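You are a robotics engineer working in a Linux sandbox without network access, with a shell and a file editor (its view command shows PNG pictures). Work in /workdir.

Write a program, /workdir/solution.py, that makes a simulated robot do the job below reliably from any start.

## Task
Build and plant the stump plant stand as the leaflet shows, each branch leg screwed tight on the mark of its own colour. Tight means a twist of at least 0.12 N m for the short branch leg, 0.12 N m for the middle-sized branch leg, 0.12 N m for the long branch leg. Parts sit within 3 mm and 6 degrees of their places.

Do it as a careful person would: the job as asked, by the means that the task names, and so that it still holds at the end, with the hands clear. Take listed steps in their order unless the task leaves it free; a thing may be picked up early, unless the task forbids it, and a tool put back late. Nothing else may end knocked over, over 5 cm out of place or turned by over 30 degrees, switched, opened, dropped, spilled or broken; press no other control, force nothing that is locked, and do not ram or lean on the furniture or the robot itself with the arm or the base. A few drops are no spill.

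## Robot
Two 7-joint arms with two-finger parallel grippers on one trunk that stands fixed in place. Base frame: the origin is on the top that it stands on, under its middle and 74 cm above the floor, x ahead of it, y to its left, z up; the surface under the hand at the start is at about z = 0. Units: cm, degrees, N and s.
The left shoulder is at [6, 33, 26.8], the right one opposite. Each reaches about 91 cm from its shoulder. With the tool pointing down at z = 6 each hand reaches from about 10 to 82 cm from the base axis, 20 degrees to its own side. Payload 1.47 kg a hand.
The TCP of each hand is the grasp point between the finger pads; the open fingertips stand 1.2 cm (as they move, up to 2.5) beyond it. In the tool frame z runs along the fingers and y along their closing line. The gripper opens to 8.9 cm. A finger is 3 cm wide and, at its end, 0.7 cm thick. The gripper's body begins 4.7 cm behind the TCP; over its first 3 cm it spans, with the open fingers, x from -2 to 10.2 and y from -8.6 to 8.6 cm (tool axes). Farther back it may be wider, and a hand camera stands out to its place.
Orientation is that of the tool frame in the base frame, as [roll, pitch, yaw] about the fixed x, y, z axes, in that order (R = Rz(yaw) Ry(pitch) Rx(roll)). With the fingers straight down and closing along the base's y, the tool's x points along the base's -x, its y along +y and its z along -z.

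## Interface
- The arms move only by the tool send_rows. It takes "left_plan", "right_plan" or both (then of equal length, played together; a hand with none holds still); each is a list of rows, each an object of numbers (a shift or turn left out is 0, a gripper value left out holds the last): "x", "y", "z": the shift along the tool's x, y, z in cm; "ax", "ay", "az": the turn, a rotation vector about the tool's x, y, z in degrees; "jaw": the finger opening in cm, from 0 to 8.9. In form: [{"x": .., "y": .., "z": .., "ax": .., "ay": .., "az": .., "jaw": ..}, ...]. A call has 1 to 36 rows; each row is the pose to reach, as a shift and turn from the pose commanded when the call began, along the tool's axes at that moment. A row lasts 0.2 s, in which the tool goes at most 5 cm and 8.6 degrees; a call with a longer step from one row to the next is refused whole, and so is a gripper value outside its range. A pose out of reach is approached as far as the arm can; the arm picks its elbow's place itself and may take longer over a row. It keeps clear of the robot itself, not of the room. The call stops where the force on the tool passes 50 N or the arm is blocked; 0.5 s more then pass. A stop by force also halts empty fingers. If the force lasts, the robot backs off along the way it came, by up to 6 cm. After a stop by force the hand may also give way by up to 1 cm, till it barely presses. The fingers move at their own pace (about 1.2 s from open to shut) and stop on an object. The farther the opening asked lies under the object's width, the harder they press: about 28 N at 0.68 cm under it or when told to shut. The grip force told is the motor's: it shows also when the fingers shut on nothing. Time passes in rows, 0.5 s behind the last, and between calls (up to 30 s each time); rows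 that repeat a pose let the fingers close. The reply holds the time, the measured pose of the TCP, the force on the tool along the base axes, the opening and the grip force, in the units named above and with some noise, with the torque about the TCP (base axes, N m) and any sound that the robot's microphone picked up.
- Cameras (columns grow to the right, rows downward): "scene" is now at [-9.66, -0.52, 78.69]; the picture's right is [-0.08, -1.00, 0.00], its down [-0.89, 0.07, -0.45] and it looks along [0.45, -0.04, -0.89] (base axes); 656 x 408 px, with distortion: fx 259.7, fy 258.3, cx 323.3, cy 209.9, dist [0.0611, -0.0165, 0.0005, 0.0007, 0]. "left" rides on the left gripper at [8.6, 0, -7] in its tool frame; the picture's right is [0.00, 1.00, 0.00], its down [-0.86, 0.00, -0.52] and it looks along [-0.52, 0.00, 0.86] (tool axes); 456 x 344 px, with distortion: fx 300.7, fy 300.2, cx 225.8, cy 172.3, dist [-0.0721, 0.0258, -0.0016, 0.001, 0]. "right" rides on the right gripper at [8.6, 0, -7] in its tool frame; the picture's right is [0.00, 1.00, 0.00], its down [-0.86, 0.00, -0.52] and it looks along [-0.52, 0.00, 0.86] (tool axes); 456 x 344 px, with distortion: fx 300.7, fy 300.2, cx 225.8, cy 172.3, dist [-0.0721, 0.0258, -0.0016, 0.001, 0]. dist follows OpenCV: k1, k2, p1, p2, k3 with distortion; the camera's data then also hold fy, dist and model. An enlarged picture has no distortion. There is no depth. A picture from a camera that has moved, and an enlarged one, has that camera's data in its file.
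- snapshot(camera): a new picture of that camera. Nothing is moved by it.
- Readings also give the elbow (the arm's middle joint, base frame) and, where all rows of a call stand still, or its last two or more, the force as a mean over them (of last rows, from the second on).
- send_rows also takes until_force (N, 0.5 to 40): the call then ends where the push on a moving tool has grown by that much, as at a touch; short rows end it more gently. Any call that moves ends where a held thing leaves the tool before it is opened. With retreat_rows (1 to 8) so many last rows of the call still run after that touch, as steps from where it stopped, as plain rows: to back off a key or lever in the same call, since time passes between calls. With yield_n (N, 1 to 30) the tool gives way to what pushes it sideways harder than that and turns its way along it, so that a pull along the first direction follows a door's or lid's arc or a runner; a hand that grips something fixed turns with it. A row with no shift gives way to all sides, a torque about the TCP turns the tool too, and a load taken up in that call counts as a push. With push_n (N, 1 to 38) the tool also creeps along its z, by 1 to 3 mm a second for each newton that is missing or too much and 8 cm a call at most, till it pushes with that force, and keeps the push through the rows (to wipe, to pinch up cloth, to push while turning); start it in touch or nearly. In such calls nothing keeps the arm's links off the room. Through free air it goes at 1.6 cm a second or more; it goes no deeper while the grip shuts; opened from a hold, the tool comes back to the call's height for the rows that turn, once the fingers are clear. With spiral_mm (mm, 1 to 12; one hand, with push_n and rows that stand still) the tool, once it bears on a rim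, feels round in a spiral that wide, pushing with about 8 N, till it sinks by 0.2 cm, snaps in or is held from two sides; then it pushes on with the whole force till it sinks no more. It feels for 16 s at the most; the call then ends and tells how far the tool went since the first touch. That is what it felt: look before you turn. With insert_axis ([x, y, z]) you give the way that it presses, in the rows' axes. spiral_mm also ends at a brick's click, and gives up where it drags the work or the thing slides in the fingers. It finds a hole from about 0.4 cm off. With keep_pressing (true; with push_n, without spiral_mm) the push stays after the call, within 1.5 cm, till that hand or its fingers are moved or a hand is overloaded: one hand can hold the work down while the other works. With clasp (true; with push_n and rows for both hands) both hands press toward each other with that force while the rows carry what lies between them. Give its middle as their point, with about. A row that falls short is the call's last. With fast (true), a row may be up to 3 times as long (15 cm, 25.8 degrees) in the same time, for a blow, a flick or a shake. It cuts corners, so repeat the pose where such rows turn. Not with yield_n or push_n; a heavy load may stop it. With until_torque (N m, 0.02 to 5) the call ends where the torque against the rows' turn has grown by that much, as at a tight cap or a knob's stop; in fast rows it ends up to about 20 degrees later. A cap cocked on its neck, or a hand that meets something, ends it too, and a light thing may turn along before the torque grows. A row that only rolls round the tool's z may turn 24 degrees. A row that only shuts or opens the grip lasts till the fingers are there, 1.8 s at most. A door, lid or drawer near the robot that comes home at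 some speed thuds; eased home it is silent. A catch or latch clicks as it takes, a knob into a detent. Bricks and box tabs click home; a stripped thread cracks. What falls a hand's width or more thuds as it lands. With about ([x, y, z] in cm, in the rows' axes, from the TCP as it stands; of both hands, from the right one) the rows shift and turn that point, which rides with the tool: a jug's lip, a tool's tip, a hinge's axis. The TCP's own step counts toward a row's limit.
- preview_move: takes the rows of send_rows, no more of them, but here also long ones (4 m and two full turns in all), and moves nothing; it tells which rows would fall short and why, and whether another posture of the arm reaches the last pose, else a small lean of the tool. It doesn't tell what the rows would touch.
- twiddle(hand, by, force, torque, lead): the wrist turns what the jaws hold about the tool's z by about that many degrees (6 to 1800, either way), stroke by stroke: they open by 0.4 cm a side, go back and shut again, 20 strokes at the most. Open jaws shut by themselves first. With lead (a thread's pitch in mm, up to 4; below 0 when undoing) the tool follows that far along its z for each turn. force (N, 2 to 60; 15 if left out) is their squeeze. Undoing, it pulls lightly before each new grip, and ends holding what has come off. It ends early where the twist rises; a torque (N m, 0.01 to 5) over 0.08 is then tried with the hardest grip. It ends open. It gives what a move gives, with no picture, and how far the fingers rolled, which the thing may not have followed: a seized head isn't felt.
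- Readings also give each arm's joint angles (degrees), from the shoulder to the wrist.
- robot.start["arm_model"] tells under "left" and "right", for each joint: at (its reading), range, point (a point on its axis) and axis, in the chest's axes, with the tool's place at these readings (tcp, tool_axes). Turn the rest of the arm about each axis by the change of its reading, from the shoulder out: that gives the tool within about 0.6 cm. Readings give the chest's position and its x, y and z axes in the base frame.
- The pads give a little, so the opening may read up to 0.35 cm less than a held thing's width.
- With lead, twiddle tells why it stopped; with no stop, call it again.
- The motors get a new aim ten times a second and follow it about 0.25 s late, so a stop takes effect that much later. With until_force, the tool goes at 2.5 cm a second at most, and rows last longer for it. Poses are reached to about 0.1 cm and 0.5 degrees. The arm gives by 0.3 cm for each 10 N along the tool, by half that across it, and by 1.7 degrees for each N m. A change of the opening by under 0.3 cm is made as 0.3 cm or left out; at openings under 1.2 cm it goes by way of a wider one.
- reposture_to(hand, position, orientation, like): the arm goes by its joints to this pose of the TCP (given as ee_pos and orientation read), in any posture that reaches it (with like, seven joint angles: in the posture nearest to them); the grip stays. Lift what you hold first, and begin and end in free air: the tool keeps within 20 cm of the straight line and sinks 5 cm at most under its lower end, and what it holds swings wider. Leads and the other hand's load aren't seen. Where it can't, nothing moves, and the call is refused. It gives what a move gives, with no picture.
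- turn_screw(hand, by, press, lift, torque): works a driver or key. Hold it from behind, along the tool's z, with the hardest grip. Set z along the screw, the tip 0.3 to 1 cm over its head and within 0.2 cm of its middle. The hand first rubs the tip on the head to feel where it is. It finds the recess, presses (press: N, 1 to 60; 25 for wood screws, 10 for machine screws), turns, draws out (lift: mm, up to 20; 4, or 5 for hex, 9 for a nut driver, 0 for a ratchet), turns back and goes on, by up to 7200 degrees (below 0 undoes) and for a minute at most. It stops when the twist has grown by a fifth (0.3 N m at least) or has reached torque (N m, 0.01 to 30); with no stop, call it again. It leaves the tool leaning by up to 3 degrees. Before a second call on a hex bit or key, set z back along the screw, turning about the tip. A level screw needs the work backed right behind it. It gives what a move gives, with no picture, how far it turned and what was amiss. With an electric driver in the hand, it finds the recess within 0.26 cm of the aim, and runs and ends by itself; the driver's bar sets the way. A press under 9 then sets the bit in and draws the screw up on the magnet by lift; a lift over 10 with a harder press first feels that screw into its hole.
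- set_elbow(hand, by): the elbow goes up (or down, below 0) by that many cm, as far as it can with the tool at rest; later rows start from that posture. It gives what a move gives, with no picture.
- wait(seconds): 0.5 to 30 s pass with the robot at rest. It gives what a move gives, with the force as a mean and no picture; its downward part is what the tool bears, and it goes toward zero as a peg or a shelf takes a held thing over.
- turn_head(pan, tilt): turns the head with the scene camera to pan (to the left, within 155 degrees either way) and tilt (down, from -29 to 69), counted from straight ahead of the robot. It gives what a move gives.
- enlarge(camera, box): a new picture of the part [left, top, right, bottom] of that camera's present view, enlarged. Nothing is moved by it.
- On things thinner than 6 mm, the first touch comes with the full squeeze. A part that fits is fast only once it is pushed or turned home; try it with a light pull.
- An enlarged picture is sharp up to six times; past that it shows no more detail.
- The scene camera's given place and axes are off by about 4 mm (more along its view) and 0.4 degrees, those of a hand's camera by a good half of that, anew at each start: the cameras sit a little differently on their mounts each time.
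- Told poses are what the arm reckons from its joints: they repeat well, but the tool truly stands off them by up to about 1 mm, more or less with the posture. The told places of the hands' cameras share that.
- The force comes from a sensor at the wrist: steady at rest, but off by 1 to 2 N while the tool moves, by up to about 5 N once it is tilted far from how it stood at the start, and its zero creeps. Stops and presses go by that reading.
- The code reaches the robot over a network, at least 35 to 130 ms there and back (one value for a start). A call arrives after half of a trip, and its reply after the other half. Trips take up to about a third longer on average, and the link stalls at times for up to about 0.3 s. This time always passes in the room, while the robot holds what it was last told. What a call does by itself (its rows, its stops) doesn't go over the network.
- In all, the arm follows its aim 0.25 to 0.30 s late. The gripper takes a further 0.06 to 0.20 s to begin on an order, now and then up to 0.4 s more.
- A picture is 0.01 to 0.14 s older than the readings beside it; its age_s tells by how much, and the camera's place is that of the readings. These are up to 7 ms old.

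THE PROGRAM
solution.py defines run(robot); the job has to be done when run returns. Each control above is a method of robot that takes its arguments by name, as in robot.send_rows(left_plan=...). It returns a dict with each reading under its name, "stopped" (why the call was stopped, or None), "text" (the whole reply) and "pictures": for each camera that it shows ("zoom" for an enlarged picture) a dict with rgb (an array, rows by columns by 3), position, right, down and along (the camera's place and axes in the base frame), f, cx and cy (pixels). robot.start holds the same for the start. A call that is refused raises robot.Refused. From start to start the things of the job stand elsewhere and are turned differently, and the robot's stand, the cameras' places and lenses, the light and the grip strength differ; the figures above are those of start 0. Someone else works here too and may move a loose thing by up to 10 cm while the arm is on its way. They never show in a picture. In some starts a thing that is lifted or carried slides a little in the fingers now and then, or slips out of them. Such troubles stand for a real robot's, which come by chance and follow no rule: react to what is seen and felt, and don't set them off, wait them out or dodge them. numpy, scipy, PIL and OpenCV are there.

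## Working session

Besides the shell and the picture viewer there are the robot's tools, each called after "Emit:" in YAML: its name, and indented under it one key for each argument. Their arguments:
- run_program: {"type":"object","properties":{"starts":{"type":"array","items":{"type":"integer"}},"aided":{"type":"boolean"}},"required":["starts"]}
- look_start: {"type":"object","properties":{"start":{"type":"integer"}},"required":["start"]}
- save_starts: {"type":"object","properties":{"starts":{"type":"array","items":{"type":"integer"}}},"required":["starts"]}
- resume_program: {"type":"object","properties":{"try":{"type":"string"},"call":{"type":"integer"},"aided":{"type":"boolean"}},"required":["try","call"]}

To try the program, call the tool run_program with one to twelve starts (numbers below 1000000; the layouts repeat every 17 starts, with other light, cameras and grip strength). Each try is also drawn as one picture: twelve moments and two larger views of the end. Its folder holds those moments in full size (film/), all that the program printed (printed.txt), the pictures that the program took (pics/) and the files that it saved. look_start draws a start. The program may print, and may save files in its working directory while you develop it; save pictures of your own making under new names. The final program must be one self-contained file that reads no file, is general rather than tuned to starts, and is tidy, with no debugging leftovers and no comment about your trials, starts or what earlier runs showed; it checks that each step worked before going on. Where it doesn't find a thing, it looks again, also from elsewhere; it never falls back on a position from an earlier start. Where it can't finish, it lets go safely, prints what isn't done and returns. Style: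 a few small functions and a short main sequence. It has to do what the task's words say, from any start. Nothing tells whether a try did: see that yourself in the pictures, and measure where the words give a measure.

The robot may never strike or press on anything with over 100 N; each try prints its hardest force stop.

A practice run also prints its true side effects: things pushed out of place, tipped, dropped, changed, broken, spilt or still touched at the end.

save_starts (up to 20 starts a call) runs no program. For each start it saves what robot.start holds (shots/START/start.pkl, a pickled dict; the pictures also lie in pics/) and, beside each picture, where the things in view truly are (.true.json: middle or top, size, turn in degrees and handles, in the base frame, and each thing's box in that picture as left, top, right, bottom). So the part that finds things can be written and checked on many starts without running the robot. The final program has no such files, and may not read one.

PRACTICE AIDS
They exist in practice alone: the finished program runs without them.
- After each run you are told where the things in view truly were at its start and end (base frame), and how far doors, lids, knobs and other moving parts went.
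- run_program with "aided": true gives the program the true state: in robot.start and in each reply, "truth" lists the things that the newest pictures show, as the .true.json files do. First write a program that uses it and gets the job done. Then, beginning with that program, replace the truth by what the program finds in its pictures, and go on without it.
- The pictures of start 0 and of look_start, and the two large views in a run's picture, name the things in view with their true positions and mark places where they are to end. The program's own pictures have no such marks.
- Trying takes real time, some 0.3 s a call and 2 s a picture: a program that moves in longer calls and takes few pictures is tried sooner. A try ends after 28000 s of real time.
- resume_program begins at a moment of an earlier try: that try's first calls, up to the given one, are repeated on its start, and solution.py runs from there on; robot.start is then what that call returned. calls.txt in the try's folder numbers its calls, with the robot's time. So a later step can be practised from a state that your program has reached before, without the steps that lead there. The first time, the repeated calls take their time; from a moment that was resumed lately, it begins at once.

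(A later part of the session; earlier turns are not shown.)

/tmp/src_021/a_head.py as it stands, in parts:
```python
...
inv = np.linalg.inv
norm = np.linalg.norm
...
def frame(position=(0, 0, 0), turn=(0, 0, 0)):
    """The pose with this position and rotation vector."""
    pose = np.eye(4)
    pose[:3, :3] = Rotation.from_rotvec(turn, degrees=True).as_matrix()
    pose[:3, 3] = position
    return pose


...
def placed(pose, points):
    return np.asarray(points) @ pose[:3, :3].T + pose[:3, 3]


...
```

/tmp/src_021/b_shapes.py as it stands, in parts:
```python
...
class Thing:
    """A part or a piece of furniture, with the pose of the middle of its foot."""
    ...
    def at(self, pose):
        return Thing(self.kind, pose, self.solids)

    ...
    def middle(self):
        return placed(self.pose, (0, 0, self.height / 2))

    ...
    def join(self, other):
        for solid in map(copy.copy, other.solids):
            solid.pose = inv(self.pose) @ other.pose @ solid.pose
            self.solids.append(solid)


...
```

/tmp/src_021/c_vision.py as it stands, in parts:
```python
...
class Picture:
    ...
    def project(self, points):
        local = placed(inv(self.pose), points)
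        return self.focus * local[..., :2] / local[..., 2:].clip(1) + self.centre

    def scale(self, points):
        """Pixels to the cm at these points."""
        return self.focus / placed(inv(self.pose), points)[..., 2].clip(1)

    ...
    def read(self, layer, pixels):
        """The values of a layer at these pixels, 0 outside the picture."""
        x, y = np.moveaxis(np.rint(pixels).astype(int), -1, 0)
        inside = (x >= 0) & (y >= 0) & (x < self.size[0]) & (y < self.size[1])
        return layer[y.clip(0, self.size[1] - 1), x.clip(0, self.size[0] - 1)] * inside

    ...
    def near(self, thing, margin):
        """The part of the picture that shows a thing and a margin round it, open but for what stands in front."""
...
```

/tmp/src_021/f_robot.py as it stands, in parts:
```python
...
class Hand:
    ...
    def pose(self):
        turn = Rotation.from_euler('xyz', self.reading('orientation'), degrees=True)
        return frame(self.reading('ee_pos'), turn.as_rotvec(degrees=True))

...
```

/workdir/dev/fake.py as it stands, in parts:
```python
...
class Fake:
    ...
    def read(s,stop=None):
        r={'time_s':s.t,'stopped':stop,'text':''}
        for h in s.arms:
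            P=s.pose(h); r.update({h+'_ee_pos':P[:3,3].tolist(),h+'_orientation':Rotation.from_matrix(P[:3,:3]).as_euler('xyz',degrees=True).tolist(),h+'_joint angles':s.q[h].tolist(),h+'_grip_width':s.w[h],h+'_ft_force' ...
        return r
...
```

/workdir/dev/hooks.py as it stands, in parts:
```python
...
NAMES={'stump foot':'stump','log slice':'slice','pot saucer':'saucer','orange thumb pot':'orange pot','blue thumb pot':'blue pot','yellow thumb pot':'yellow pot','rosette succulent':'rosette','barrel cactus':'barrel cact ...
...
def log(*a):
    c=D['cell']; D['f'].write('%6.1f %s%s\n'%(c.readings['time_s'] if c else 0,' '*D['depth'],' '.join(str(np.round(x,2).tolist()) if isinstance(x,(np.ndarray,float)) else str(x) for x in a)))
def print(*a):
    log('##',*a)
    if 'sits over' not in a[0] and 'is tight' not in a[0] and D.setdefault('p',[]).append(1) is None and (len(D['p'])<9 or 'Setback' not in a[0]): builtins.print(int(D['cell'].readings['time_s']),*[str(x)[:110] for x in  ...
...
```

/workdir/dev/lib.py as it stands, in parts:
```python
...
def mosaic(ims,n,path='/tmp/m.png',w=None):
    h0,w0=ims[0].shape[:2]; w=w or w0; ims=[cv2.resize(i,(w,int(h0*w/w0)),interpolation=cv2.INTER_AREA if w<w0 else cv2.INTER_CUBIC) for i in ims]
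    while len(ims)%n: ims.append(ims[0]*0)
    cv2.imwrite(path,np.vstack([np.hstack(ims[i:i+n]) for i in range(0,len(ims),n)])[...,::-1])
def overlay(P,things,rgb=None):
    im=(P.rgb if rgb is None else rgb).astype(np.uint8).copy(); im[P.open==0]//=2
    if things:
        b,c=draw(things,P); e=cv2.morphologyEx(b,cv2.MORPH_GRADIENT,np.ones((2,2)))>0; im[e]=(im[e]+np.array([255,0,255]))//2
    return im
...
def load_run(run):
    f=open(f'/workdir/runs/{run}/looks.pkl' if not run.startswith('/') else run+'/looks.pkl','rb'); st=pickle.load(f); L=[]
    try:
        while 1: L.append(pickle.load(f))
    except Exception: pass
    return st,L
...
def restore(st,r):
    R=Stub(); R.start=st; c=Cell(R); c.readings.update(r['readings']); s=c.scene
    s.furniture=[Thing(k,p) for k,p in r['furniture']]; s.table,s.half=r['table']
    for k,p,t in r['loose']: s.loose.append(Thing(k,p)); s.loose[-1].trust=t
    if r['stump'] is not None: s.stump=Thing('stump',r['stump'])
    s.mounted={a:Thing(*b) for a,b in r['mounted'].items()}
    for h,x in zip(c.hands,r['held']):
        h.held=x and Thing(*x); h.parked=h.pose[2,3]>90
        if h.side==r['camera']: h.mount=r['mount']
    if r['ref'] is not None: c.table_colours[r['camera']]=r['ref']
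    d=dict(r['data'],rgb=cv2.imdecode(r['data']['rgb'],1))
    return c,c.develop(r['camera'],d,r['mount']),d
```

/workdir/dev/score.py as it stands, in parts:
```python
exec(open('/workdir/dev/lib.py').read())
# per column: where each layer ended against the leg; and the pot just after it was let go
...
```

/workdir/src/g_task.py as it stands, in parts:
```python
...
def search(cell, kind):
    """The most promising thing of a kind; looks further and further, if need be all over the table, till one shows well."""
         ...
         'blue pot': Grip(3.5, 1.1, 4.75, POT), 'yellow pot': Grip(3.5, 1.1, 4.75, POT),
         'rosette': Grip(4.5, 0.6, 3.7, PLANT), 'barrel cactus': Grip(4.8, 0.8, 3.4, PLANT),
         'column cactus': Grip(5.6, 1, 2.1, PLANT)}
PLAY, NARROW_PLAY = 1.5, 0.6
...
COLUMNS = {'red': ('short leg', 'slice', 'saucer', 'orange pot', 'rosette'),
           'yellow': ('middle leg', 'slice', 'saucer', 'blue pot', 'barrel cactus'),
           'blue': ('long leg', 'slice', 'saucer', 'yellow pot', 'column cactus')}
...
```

```bash
cd /workdir; cat > /tmp/t12.py <<'E'
exec(open('/workdir/dev/lib.py').read())
def tr(r,kind,near):
    c=[t for t in r['readings'].get('truth',[]) if NAMES.get(t['name'])==kind and norm(np.array(t['centre'][:2])-near[:2])<1.5]
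    return c[0] if c else None
rows={}
for d in sorted(glob.glob('/workdir/runs/021_*')):
    st,L=load_run(d)
    for i,r in enumerate(L):
        if r['by']=='mount' and any(r['held']):
            kind=[x for x in r['held'] if x][0][0]
            if kind not in('rosette','barrel cactus','column cactus'): continue
            side=r['camera']; hp=lambda r:frame(r['readings'][side+'_ee_pos'],Rotation.from_euler('xyz',r['readings'][side+'_orientation'],degrees=True).as_rotvec(degrees=True))
            held=Thing(*[x for x in r['held'] if x][0]); out=[]
            for q in (L[i-1],r):
                H=hp(q); t=tr(q,kind,held.at(H@held.pose).middle())
                out.append('%s t%s'%((placed(inv(H),t['centre'])-held.middle())[:2].round(2).tolist(),t['tilt']) if t else '-')
            n=L[i+1]; H=hp(n); t=tr(n,kind,H[:3,3]); mark=[m for m in COLUMNS if kind in COLUMNS[m]][0]; s=tr(n,'slice',H[:3,3]) or tr(r,'slice',H[:3,3]); p0=tr(r,COLUMNS[mark][3],H[:3,3]); p=tr(n,COLUMNS[mark][3],H[:3,3])
            f=lambda a,b:(H[:2,:2].T@(np.array(a['centre'][:2])-b['centre'][:2])).round(2).tolist() if a and b else None
            rows.setdefault(kind,[]).append('%s %s w%.2f closed %s carried %s | pot0 %s pot %s plant %s'%(d[-2:],side[0],r['readings'][side+'_grip_width'],*out,f(p0,s),f(p,s),f(t,s)))
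for k in rows: print(k); print('\n'.join(rows[k]).replace(', ',','))
E
python3 /tmp/t12.py
```

```text
rosette
17 r w3.72 closed [0.4,0.04] t1 carried [0.37,-0.0] t1 | pot0 [0.12,-0.08] pot [0.31,-0.04] plant [0.43,-0.12]
18 r w3.71 closed [0.44,-0.02] t0 carried [0.39,0.05] t1 | pot0 [-0.1,0.01] pot [0.11,0.09] plant [0.2,-0.03]
19 r w3.67 closed [0.06,-0.09] t0 carried [0.01,0.04] t0 | pot0 [0.0,0.0] pot [0.0,0.0] plant [0.01,-0.1]
22 r w3.72 closed [0.4,-0.0] t0 carried [0.41,-0.03] t0 | pot0 [0.06,-0.13] pot [0.25,-0.19] plant [0.29,-0.09]
25 r w3.67 closed [-0.0,0.02] t0 carried [-0.08,-0.14] t0 | pot0 [0.0,0.0] pot [0.05,-0.09] plant [0.14,-0.04]
27 r w3.81 closed [0.31,0.04] t0 carried [0.31,-0.04] t0 | pot0 [0.0,0.0] pot [0.3,-0.02] plant [0.4,-0.03]
28 r w3.75 closed [0.17,-0.06] t0 carried [0.23,-0.01] t1 | pot0 [0.09,-0.04] pot [0.13,0.05] plant [0.22,0.02]
29 l w3.76 closed [0.17,0.06] t0 carried [0.21,0.09] t0 | pot0 [-0.05,-0.19] pot [0.27,-0.17] plant [0.27,-0.17]
30 r w3.76 closed [0.47,0.05] t0 carried [0.45,-0.01] t0 | pot0 [-0.21,0.09] pot [0.2,0.01] plant [0.3,0.02]
31 r w3.81 closed [0.42,-0.01] t0 carried [0.43,-0.03] t0 | pot0 [0.08,-0.06] pot [0.3,-0.09] plant [0.3,-0.09]
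32 r w3.80 closed [0.43,0.01] t0 carried [0.39,-0.1] t1 | pot0 [-0.03,0.09] pot [0.32,0.01] plant [0.32,0.01]
33 r w3.76 closed [0.07,0.03] t0 carried [0.15,-0.02] t0 | pot0 [0.0,0.0] pot [-0.01,-0.1] plant [0.09,-0.11]
barrel cactus
17 r w3.20 closed [-0.02,-0.02] t0 carried [0.01,-0.03] t0 | pot0 [0.17,-0.14] pot [0.17,-0.14] plant [0.22,-0.23]
18 r w3.20 closed [0.11,0.05] t0 carried [0.12,0.01] t0 | pot0 [-0.01,-0.1] pot [-0.02,-0.2] plant [-0.02,-0.2]
19 r w3.27 closed [0.17,0.04] t0 carried [0.1,-0.01] t1 | pot0 [-0.04,-0.09] pot [0.09,-0.04] plant [0.18,-0.08]
22 r w3.19 closed [0.15,0.05] t0 carried [0.17,0.05] t0 | pot0 [0.14,-0.01] pot [0.14,-0.01] plant [0.28,-0.02]
25 r w3.23 closed [-0.14,0.01] t0 carried [-0.12,-0.07] t1 | pot0 [-0.05,0.09] pot [-0.05,0.09] plant [-0.05,0.09]
27 r w3.17 closed [-0.03,0.0] t0 carried [0.03,-0.05] t0 | pot0 [0.13,0.05] pot [0.13,0.05] plant [0.17,0.14]
28 r w3.19 closed [0.05,0.02] t0 carried [0.03,-0.01] t1 | pot0 [-0.11,0.3] pot [-0.11,0.3] plant [-0.03,0.36]
29 l w3.27 closed [-0.06,0.04] t0 carried [-0.05,0.05] t0 | pot0 [0.07,-0.12] pot [0.07,-0.12] plant [0.17,-0.15]
30 l w3.25 closed [-0.02,0.02] t0 carried [0.03,0.08] t0 | pot0 [0.08,-0.12] pot [0.08,-0.12] plant [0.1,-0.02]
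31 r w3.15 closed [-0.02,0.02] t0 carried [0.0,0.05] t0 | pot0 [0.08,0.12] pot [0.08,0.12] plant [0.06,0.21]
32 r w3.23 closed [0.11,-0.0] t0 carried [0.05,-0.04] t0 | pot0 [-0.09,-0.11] pot [-0.09,-0.11] plant [0.01,-0.1]
33 r w3.28 closed [0.08,0.02] t0 carried [0.11,0.05] t0 | pot0 [0.09,-0.11] pot [0.09,-0.11] plant [0.18,-0.22]
column cactus
17 r w2.08 closed [0.06,-0.0] t0 carried [0.01,-0.0] t0 | pot0 [0.04,-0.09] pot [0.18,-0.14] plant [0.18,-0.14]
18 r w2.09 closed [0.03,-0.02] t0 carried [0.05,-0.01] t0 | pot0 [-0.1,-0.01] pot [-0.1,-0.01] plant [-0.09,-0.11]
19 r w2.08 closed [0.02,0.01] t0 carried [-0.01,-0.02] t0 | pot0 [0.0,0.0] pot [-0.02,-0.1] plant [0.1,-0.02]
22 r w2.07 closed [0.03,0.02] t0 carried [0.08,-0.01] t0 | pot0 [0.1,-0.03] pot [0.1,-0.03] plant [0.1,-0.03]
25 r w2.04 closed [-0.01,-0.04] t0 carried [0.05,-0.04] t0 | pot0 [-0.05,-0.09] pot [0.0,0.0] plant [0.0,0.0]
27 l w2.09 closed [-0.03,-0.08] t0 carried [0.0,-0.0] t0 | pot0 [0.14,-0.01] pot [0.14,-0.01] plant [0.22,0.05]
28 r w2.08 closed [0.01,0.02] t0 carried [0.01,-0.07] t0 | pot0 [0.18,0.08] pot [0.18,0.08] plant [0.18,0.08]
29 l w2.09 closed [-0.02,0.07] t0 carried [-0.02,0.06] t0 | pot0 [0.09,-0.05] pot [0.17,-0.1] plant [0.17,-0.1]
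30 l w2.07 closed [0.07,0.0] t0 carried [0.05,0.01] t0 | pot0 [-0.13,-0.05] pot [-0.13,-0.05] plant [-0.13,-0.05]
31 r w2.07 closed [0.12,0.03] t0 carried [0.07,0.06] t0 | pot0 [0.0,0.0] pot [0.0,0.0] plant [0.0,0.0]
32 r w2.08 closed [0.23,0.06] t0 carried [0.29,-0.06] t0 | pot0 [-0.19,-0.07] pot [0.03,-0.09] plant [0.03,-0.09]
33 r w2.09 closed [0.11,-0.05] t0 carried [0.1,0.05] t0 | pot0 [0.12,-0.08] pot [0.13,-0.18] plant [0.23,-0.16]
```

```bash
cd /workdir; for s in 17 18 19 22 27 30 31 32; do grep -A1 "scrutinise -> rosette" runs/021_start$s/log.txt | tail -2 | cut -c8-130 | sed 's/, /,/g;s/  */ /g' | tr '\n' ' '; echo; done; cat > /tmp/t8.py <<'E'
exec(open('/workdir/dev/lib.py').read())
ims=[]
for s in (17,19,30):
    st,L=load_run(f'021_start{s}')
    i=[i for i,r in enumerate(L) if r['by']=='mount' and any(x and x[0]=='rosette' for x in r['held'])][-1]
    H=Thing(*[x for x in L[i]['held'] if x][0])
    for j in (i-2,i-1,i):
        c,P,d=restore(st,L[j]); h=[h for h in c.hands if h.side==L[j]['camera']][0]
        c1,_,_=restore(st,L[i-1]); h1=[h for h in c1.hands if h.side==L[j]['camera']][0]
        t=H.at((h if j>i-2 else h1).pose@H.pose); p=P.project(t.middle()).astype(int); R=int(4.2*P.scale(t.middle()))
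        f=lambda im: cv2.resize(np.pad(im,((R,R),(R,R),(0,0)))[p[1]:p[1]+2*R,p[0]:p[0]+2*R],(260,260),interpolation=cv2.INTER_CUBIC)
        ims+=[f(d['rgb']),f(overlay(P,[t],d['rgb']))]
mosaic(ims,6)
E
python3 /tmp/t8.py
```

```text
 scrutinise -> rosette 0.53 [29,-40] err [0.01,0.14,-0.0] lean 0/0  look 78 right call 572 
 scrutinise -> rosette 0.52 [55,-24] err [0.11,0.15,0.0] lean 0/0  look 90 right call 632 
 scrutinise -> rosette 0.46 [52,-53] err [-0.06,-0.0,0.0] lean 0/0  look 76 right call 611 
 scrutinise -> rosette 0.50 [42,-15] err [-0.05,0.01,-0.0] lean 0/0  look 77 right call 569 
 scrutinise -> rosette 0.52 [56,2] err [0.05,-0.03,-0.0] lean 0/0  look 94 right call 716 
 scrutinise -> rosette 0.50 [69,-14] err [-0.17,-0.02,-0.0] lean 0/0  look 359 right call 1610 
 scrutinise -> rosette 0.57 [51,-44] err [0.06,0.1,0.0] lean 0/0  look 79 right call 589 
 scrutinise -> rosette 0.52 [41,-44] err [-0.04,0.08,0.0] lean 0/0  look 92 right call 825 
```

View /tmp/m.png

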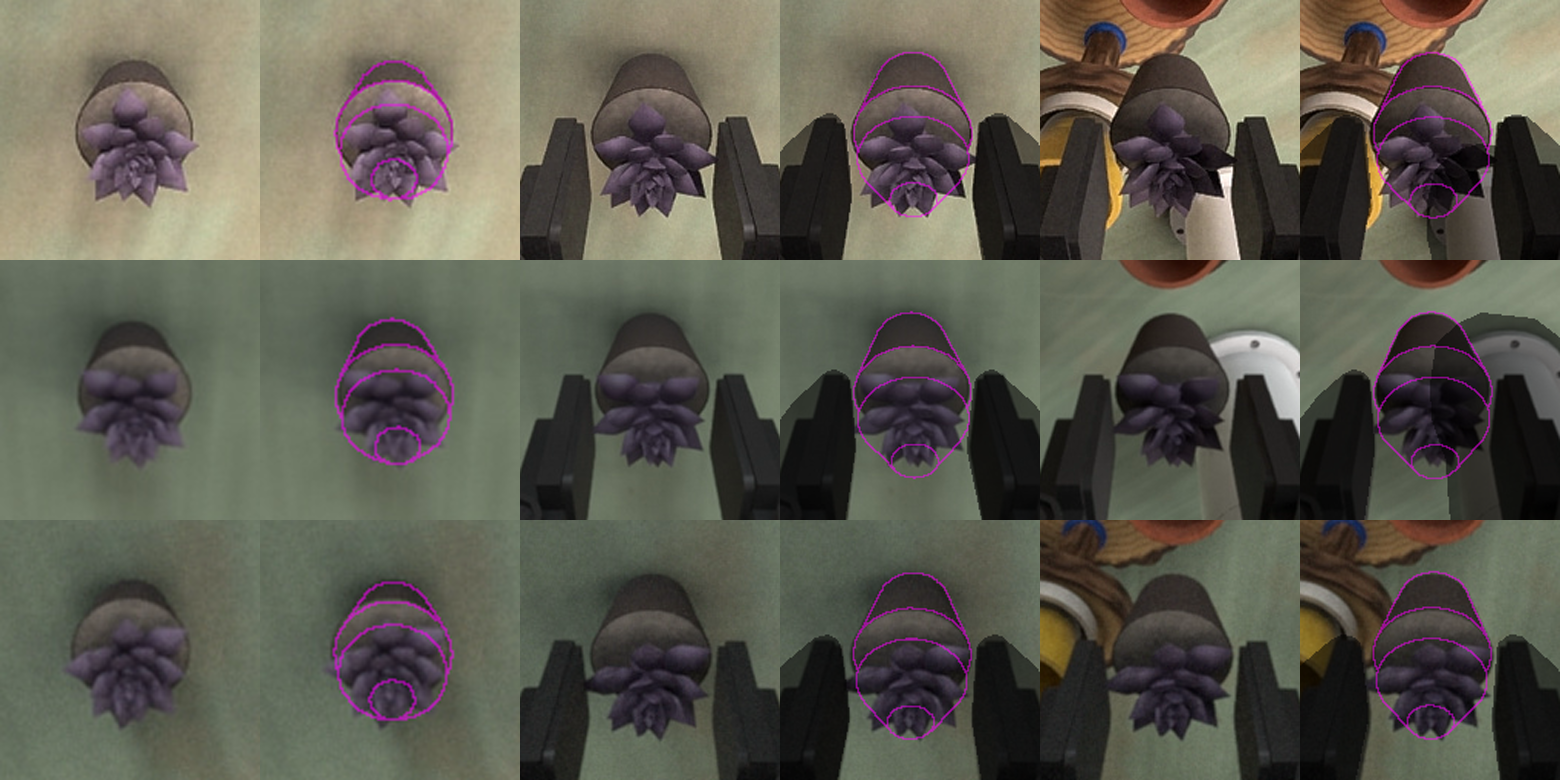

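```bash
cd /workdir; python3 - <<'E'
import re,glob,numpy as np,collections
S=collections.defaultdict(list)
for f in sorted(glob.glob('/workdir/runs/021_*/log.txt')):
    for l in open(f):
        m=re.search(r'scrutinise -> (\w+(?: leg| pot)?) [\d.]+ \S+( L\d+)?',l)
        if m: kind=m[1].split()[-1]+('L' if m[2] else '')
        m=re.search(r'close_on -> seeming \[(.*?)\] \[(.*?)\] err \[(.*?)\]',l)
        if m: S['closed '+kind].append(eval(m[1])+eval(m[2])+(np.hypot(*eval(m[3])[:2]),eval(m[3])[2]))
        m=re.search(r'load moved \[(.*?)\] \[(.*?)\] d (\S+) w \S+ err \[(.*?)\](.*)',l)
        if m:
            S['moved '+kind].append(eval(m[1])+eval(m[2])+(float(m[3]),np.hypot(*eval(m[4])[:2])))
            if 'ADOPT' in l: print(f.split('start')[1][:2],kind,re.sub(r' lean \S+| dyaw \S+|load moved','',l.strip()).replace(', ',','))
for k in sorted(S):
    a=np.array(S[k]); print('%-14s n=%3d'%(k,len(a)),' | '.join(' '.join('%.2f'%x for x in np.percentile(c,[10,50,90])) for c in a.T))
E
```

```text
17 legL 165.9  [-0.04,-0.02,0.14] [1.35,-0.0] d 0.15 w 2.24 err [0.1,-0.1,-0.03] ADOPT err [0.02,-0.0,-0.1]
17 rosette 842.7   [0.13,-0.02,-0.1] [-1.91,-0.0] d 0.17 w 3.72 err [-0.36,-0.08,-0.65] ADOPT err [-0.24,-0.03,-0.54]
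18 legL 337.0  [-0.05,0.01,-0.07] [2.83,-0.0] d 0.15 w 2.2 err [0.04,0.03,-0.03] ADOPT err [0.04,0.05,0.06]
19 legL 101.8  [-0.18,0.0,0.27] [0.69,0.0] d 0.32 w 2.19 err [0.05,-0.05,-0.06] ADOPT err [-0.26,-0.05,-0.15]
19 legL 310.8  [-0.2,0.0,0.04] [0.56,-0.0] d 0.2 w 2.24 err [0.0,-0.06,0.02] ADOPT err [-0.05,-0.11,-0.17]
22 leg 204.7   [0.09,-0.02,-0.12] [-1.01,-0.0] d 0.15 w 2.2 err [-0.01,0.06,-0.05] ADOPT err [0.03,-0.03,0.07]
22 rosette 908.9   [0.11,-0.0,-0.12] [-2.01,-0.0] d 0.17 w 3.72 err [-0.39,0.1,-0.72] ADOPT err [-0.29,0.07,-0.6]
25 legL 109.4  [-0.05,0.01,-0.16] [1.38,-0.0] d 0.17 w 2.21 err [-0.03,0.03,-0.05] ADOPT err [-0.19,0.03,-0.01]
25 legL 269.4  [-0.05,0.0,-0.17] [0.51,-0.0] d 0.18 w 2.21 err [-0.05,-0.07,-0.0] ADOPT err [-0.08,-0.24,0.01]
25 rosette 923.3   [-0.18,-0.03,0.26] [-0.4,-0.0] d 0.32 w 3.67 err [0.14,-0.08,0.0] ADOPT err [-0.03,-0.14,-0.26]
25 column 992.5  [0.1,-0.0,-0.23] [-0.91,-0.0] d 0.25 w 2.07 err [0.03,-0.01,-0.02] ADOPT err [0.07,0.2,0.11]
27 legL 255.6  [-0.11,-0.04,0.28] [1.76,-0.0] d 0.31 w 2.16 err [0.04,-0.03,-0.01] ADOPT err [-0.05,-0.11,-0.3]
27 slice 700.5   [-0.1,-0.0,0.07] [0.38,-2.82] d 0.18 w 5.81 err [-0.01,0.02,0.17] ADOPT err [-0.03,-0.08,0.1]
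27 slice 751.4   [-0.15,-0.0,0.03] [-0.36,3.87] d 0.23 w 5.76 err [-0.01,0.09,0.07] ADOPT err [-0.01,-0.06,0.04]
27 saucer 844.6  [-0.07,0.03,0.12] [-0.04,0.0] d 0.14 w 5.13 err [-0.02,-0.01,0.12] ADOPT err [-0.05,-0.03,-0.01]
27 rosette 1086.5   [-0.19,-0.02,0.28] [0.32,0.0] d 0.34 w 3.81 err [-0.01,0.31,-0.74] ADOPT err [0.03,0.5,-1.03]
27 barrel 1127.4  [0.3,0.0,-0.42] [-6.22,0.0] d 0.56 w 3.17 err [0.08,-0.14,-0.03] ADOPT err [0.07,-0.14,0.48]
28 legL 264.5  [-0.15,-0.02,-0.01] [0.71,-0.0] d 0.15 w 2.2 err [0.03,0.11,0.06] ADOPT err [0.1,0.18,-0.06]
28 leg 292.2   [0.14,-0.0,-0.2] [-0.65,-0.0] d 0.25 w 2.23 err [0.08,-0.03,0.03] ADOPT err [-0.06,-0.01,0.23]
28 saucer 638.0   [-0.14,0.01,0.09] [-0.7,-0.0] d 0.17 w 5.21 err [0.02,0.03,0.01] ADOPT err [-0.01,0.16,-0.08]
28 saucer 714.3   [-0.11,0.03,0.12] [-1.01,-0.0] d 0.16 w 5.21 err [0.05,-0.0,-0.03] ADOPT err [0.16,-0.01,-0.15]
28 pot 922.4  [-0.22,0.02,0.45] [3.88,-0.0] d 0.51 w 4.77 err [-0.09,0.07,-0.07] ADOPT err [-0.15,-0.34,-0.34]
28 pot 952.0   [-0.14,0.02,0.12] [-0.78,-0.0] d 0.19 w 4.77 err [-0.05,0.15,0.08] ADOPT err [0.02,0.03,-0.04]
29 leg 178.0   [0.13,0.01,-0.17] [-1.16,-0.0] d 0.22 w 2.24 err [0.09,-0.01,0.03] ADOPT err [-0.04,0.03,0.2]
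29 legL 331.3  [-0.07,-0.01,0.16] [-0.53,-0.0] d 0.18 w 2.2 err [0.33,-0.19,-0.02] ADOPT err [0.21,-0.08,-0.1]
29 saucer 770.7   [-0.11,-0.02,-0.13] [-2.87,-0.0] d 0.18 w 5.17 err [0.02,-0.01,-0.01] ADOPT err [0.04,0.08,0.11]
29 saucer 842.4   [0.32,0.02,-0.25] [-2.08,0.0] d 0.41 w 5.21 err [0.14,-0.05,0.02] ADOPT err [-0.12,0.13,0.28]
29 saucer 897.0   [0.15,-0.02,-0.07] [1.4,0.0] d 0.17 w 5.17 err [0.13,-0.08,0.26] ADOPT err [0.26,-0.13,0.33]
29 saucer 925.4  [-0.69,-0.01,0.43] [3.93,-0.0] d 0.82 w 5.17 err [0.04,-0.21,0.3] ADOPT err [-0.07,0.47,-0.15]
29 pot 1119.7  [-0.27,0.02,0.14] [2.01,0.0] d 0.31 w 4.75 err [0.26,0.33,-0.11] ADOPT err [0.09,0.44,-0.33]
29 rosette 1226.3   [-0.18,-0.01,0.29] [-0.38,0.0] d 0.34 w 3.76 err [-0.18,0.14,-0.58] ADOPT err [-0.36,0.2,-0.87]
30 leg 134.7   [-0.08,0.01,0.13] [0.58,0.0] d 0.15 w 2.2 err [-0.02,-0.01,0.04] ADOPT err [0.0,0.07,-0.09]
30 rosette 2516.7  [0.16,-0.01,-0.11] [-2.48,-0.0] d 0.21 w 3.76 err [-0.09,0.04,0.05] ADOPT err [0.03,0.05,0.21]
30 rosette 2540.4   [-0.2,0.01,0.24] [0.43,0.0] d 0.31 w 3.76 err [-0.45,-0.05,-0.71] ADOPT err [-0.64,-0.08,-0.95]
31 legL 305.1  [-0.17,0.03,0.09] [0.39,0.0] d 0.2 w 2.16 err [0.05,0.06,0.0] ADOPT err [0.05,0.1,-0.19]
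31 slice 635.9   [-0.16,-0.02,0.08] [-0.1,-0.23] d 0.18 w 5.79 err [-0.08,-0.03,0.0] ADOPT err [-0.14,0.12,-0.08]
31 saucer 676.2   [0.24,0.0,-0.59] [-5.53,-0.0] d 0.64 w 5.04 err [-0.02,0.04,0.09] ADOPT err [0.13,0.25,0.66]
31 saucer 705.5   [-0.38,0.03,0.75] [5.0,-0.0] d 0.85 w 5.04 err [-0.09,-0.06,0.67] ADOPT err [0.07,0.23,-0.1]
32 legL 436.5  [0.07,-0.07,-0.1] [0.47,0.0] d 0.14 w 2.21 err [-0.08,-0.0,0.07] ADOPT err [-0.16,0.03,0.19]
32 leg 477.4   [-0.46,0.03,0.71] [5.07,0.0] d 0.86 w 2.15 err [-0.0,-0.04,0.38] ADOPT err [0.41,0.15,-0.34]
32 slice 783.6   [-0.07,-0.03,0.18] [0.04,-2.33] d 0.23 w 5.81 err [0.12,-0.05,0.11] ADOPT err [0.06,0.0,-0.07]
32 rosette 1156.2   [-0.16,-0.03,0.28] [-0.57,-0.0] d 0.32 w 3.8 err [-0.23,0.34,-0.53] ADOPT err [-0.26,0.5,-0.81]
32 column 1221.7   [-0.01,-0.03,0.17] [0.4,0.0] d 0.18 w 2.08 err [-0.15,0.25,0.1] ADOPT err [-0.13,0.27,-0.07]
33 slice 607.1   [0.05,-0.02,0.25] [3.02,1.18] d 0.27 w 5.8 err [0.08,-0.11,-0.04] ADOPT err [0.04,-0.08,-0.29]
closed barrel  n= 14 0.06 0.18 0.24 | -0.03 0.01 0.03 | -0.33 -0.26 -0.19 | -2.23 -1.43 -0.67 | 0.00 0.00 0.00 | 0.03 0.09 0.16 | 0.00 0.01 0.03
closed column  n= 13 -0.25 -0.17 -0.08 | -0.03 0.00 0.02 | 0.16 0.24 0.33 | -0.51 0.07 0.58 | 0.00 0.00 0.00 | 0.03 0.07 0.12 | -0.02 0.00 0.00
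closed leg     n= 38 0.02 0.11 0.17 | -0.05 -0.01 0.05 | -0.12 -0.05 -0.01 | -1.39 -0.90 -0.45 | 0.00 0.00 0.00 | 0.03 0.08 0.12 | -0.07 -0.05 -0.04
closed legL    n= 27 -0.09 0.12 0.24 | -0.01 0.01 0.04 | -0.23 -0.07 0.11 | -1.04 -0.13 1.24 | 0.00 0.00 0.00 | 0.03 0.07 0.10 | 0.03 0.05 0.09
closed pot     n= 41 -0.17 -0.08 -0.02 | -0.04 0.00 0.03 | 0.08 0.15 0.21 | 0.50 1.13 1.64 | 0.00 0.00 0.00 | 0.03 0.06 0.11 | -0.05 -0.04 -0.02
closed rosette n= 13 -0.24 0.00 0.00 | 0.00 0.00 0.02 | 0.00 0.00 0.50 | -1.55 0.00 -0.00 | 0.00 0.00 0.00 | 0.08 0.30 0.44 | -0.70 -0.55 0.01
closed saucer  n= 39 -0.19 -0.14 -0.10 | -0.02 0.00 0.02 | 0.13 0.18 0.25 | -1.34 -0.88 -0.29 | 0.00 0.00 0.00 | 0.02 0.08 0.17 | -0.01 0.01 0.03
closed slice   n= 47 -0.16 -0.09 -0.03 | -0.02 0.01 0.04 | 0.10 0.15 0.21 | -0.56 -0.23 0.13 | -0.80 0.14 0.72 | 0.02 0.06 0.13 | 0.00 0.01 0.03
moved barrel   n= 14 -0.03 0.01 0.08 | -0.02 0.00 0.01 | -0.10 -0.03 0.01 | -1.16 -0.60 -0.12 | 0.00 -0.00 0.00 | 0.03 0.06 0.11 | 0.04 0.09 0.17
moved column   n= 13 -0.06 -0.01 0.02 | -0.02 0.00 0.02 | -0.06 0.04 0.09 | -0.43 0.18 0.48 | 0.00 0.00 0.00 | 0.04 0.07 0.16 | 0.02 0.06 0.11
moved leg      n= 38 -0.06 0.01 0.09 | -0.02 0.00 0.03 | -0.11 -0.01 0.07 | -0.94 -0.21 0.36 | -0.00 0.00 0.00 | 0.03 0.08 0.15 | 0.02 0.06 0.13
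moved legL     n= 26 -0.16 -0.04 0.01 | -0.04 0.00 0.02 | -0.11 -0.01 0.15 | 0.00 0.67 1.57 | -0.00 0.00 0.00 | 0.05 0.11 0.20 | 0.04 0.08 0.15
moved pot      n= 41 -0.10 -0.03 0.05 | -0.02 0.01 0.04 | -0.04 0.03 0.08 | -0.40 -0.07 0.28 | 0.00 0.00 0.00 | 0.03 0.06 0.12 | 0.02 0.06 0.13
moved rosette  n= 13 -0.19 -0.07 0.13 | -0.03 -0.01 0.01 | -0.11 0.07 0.28 | -1.99 -0.38 0.41 | 0.00 0.00 0.00 | 0.10 0.17 0.34 | 0.11 0.31 0.42
moved saucer   n= 43 -0.11 -0.04 0.09 | -0.02 0.00 0.03 | -0.06 0.04 0.12 | -1.55 -0.42 0.07 | 0.00 0.00 0.00 | 0.05 0.09 0.18 | 0.02 0.07 0.17
moved slice    n= 52 -0.11 -0.01 0.06 | -0.02 0.00 0.03 | -0.04 0.03 0.08 | -0.51 -0.11 0.41 | -0.39 0.12 1.08 | 0.04 0.07 0.14 | 0.03 0.08 0.13
```

```bash
cd /workdir && wc -l src/*.py && ls runs | tail -20
```

```text
   72 src/a_head.py
  153 src/b_shapes.py
   28 src/c_colours.py
  253 src/c_vision.py
  121 src/d_arm.py
  287 src/e_scene.py
  268 src/f_robot.py
  656 src/g_task.py
 1838 total
020_start21
020_start22
020_start23
020_start24
020_start25
020_start26
020_start27
020_start32
021_start17
021_start18
021_start19
021_start22
021_start25
021_start27
021_start28
021_start29
021_start30
021_start31
021_start32
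021_start33
```

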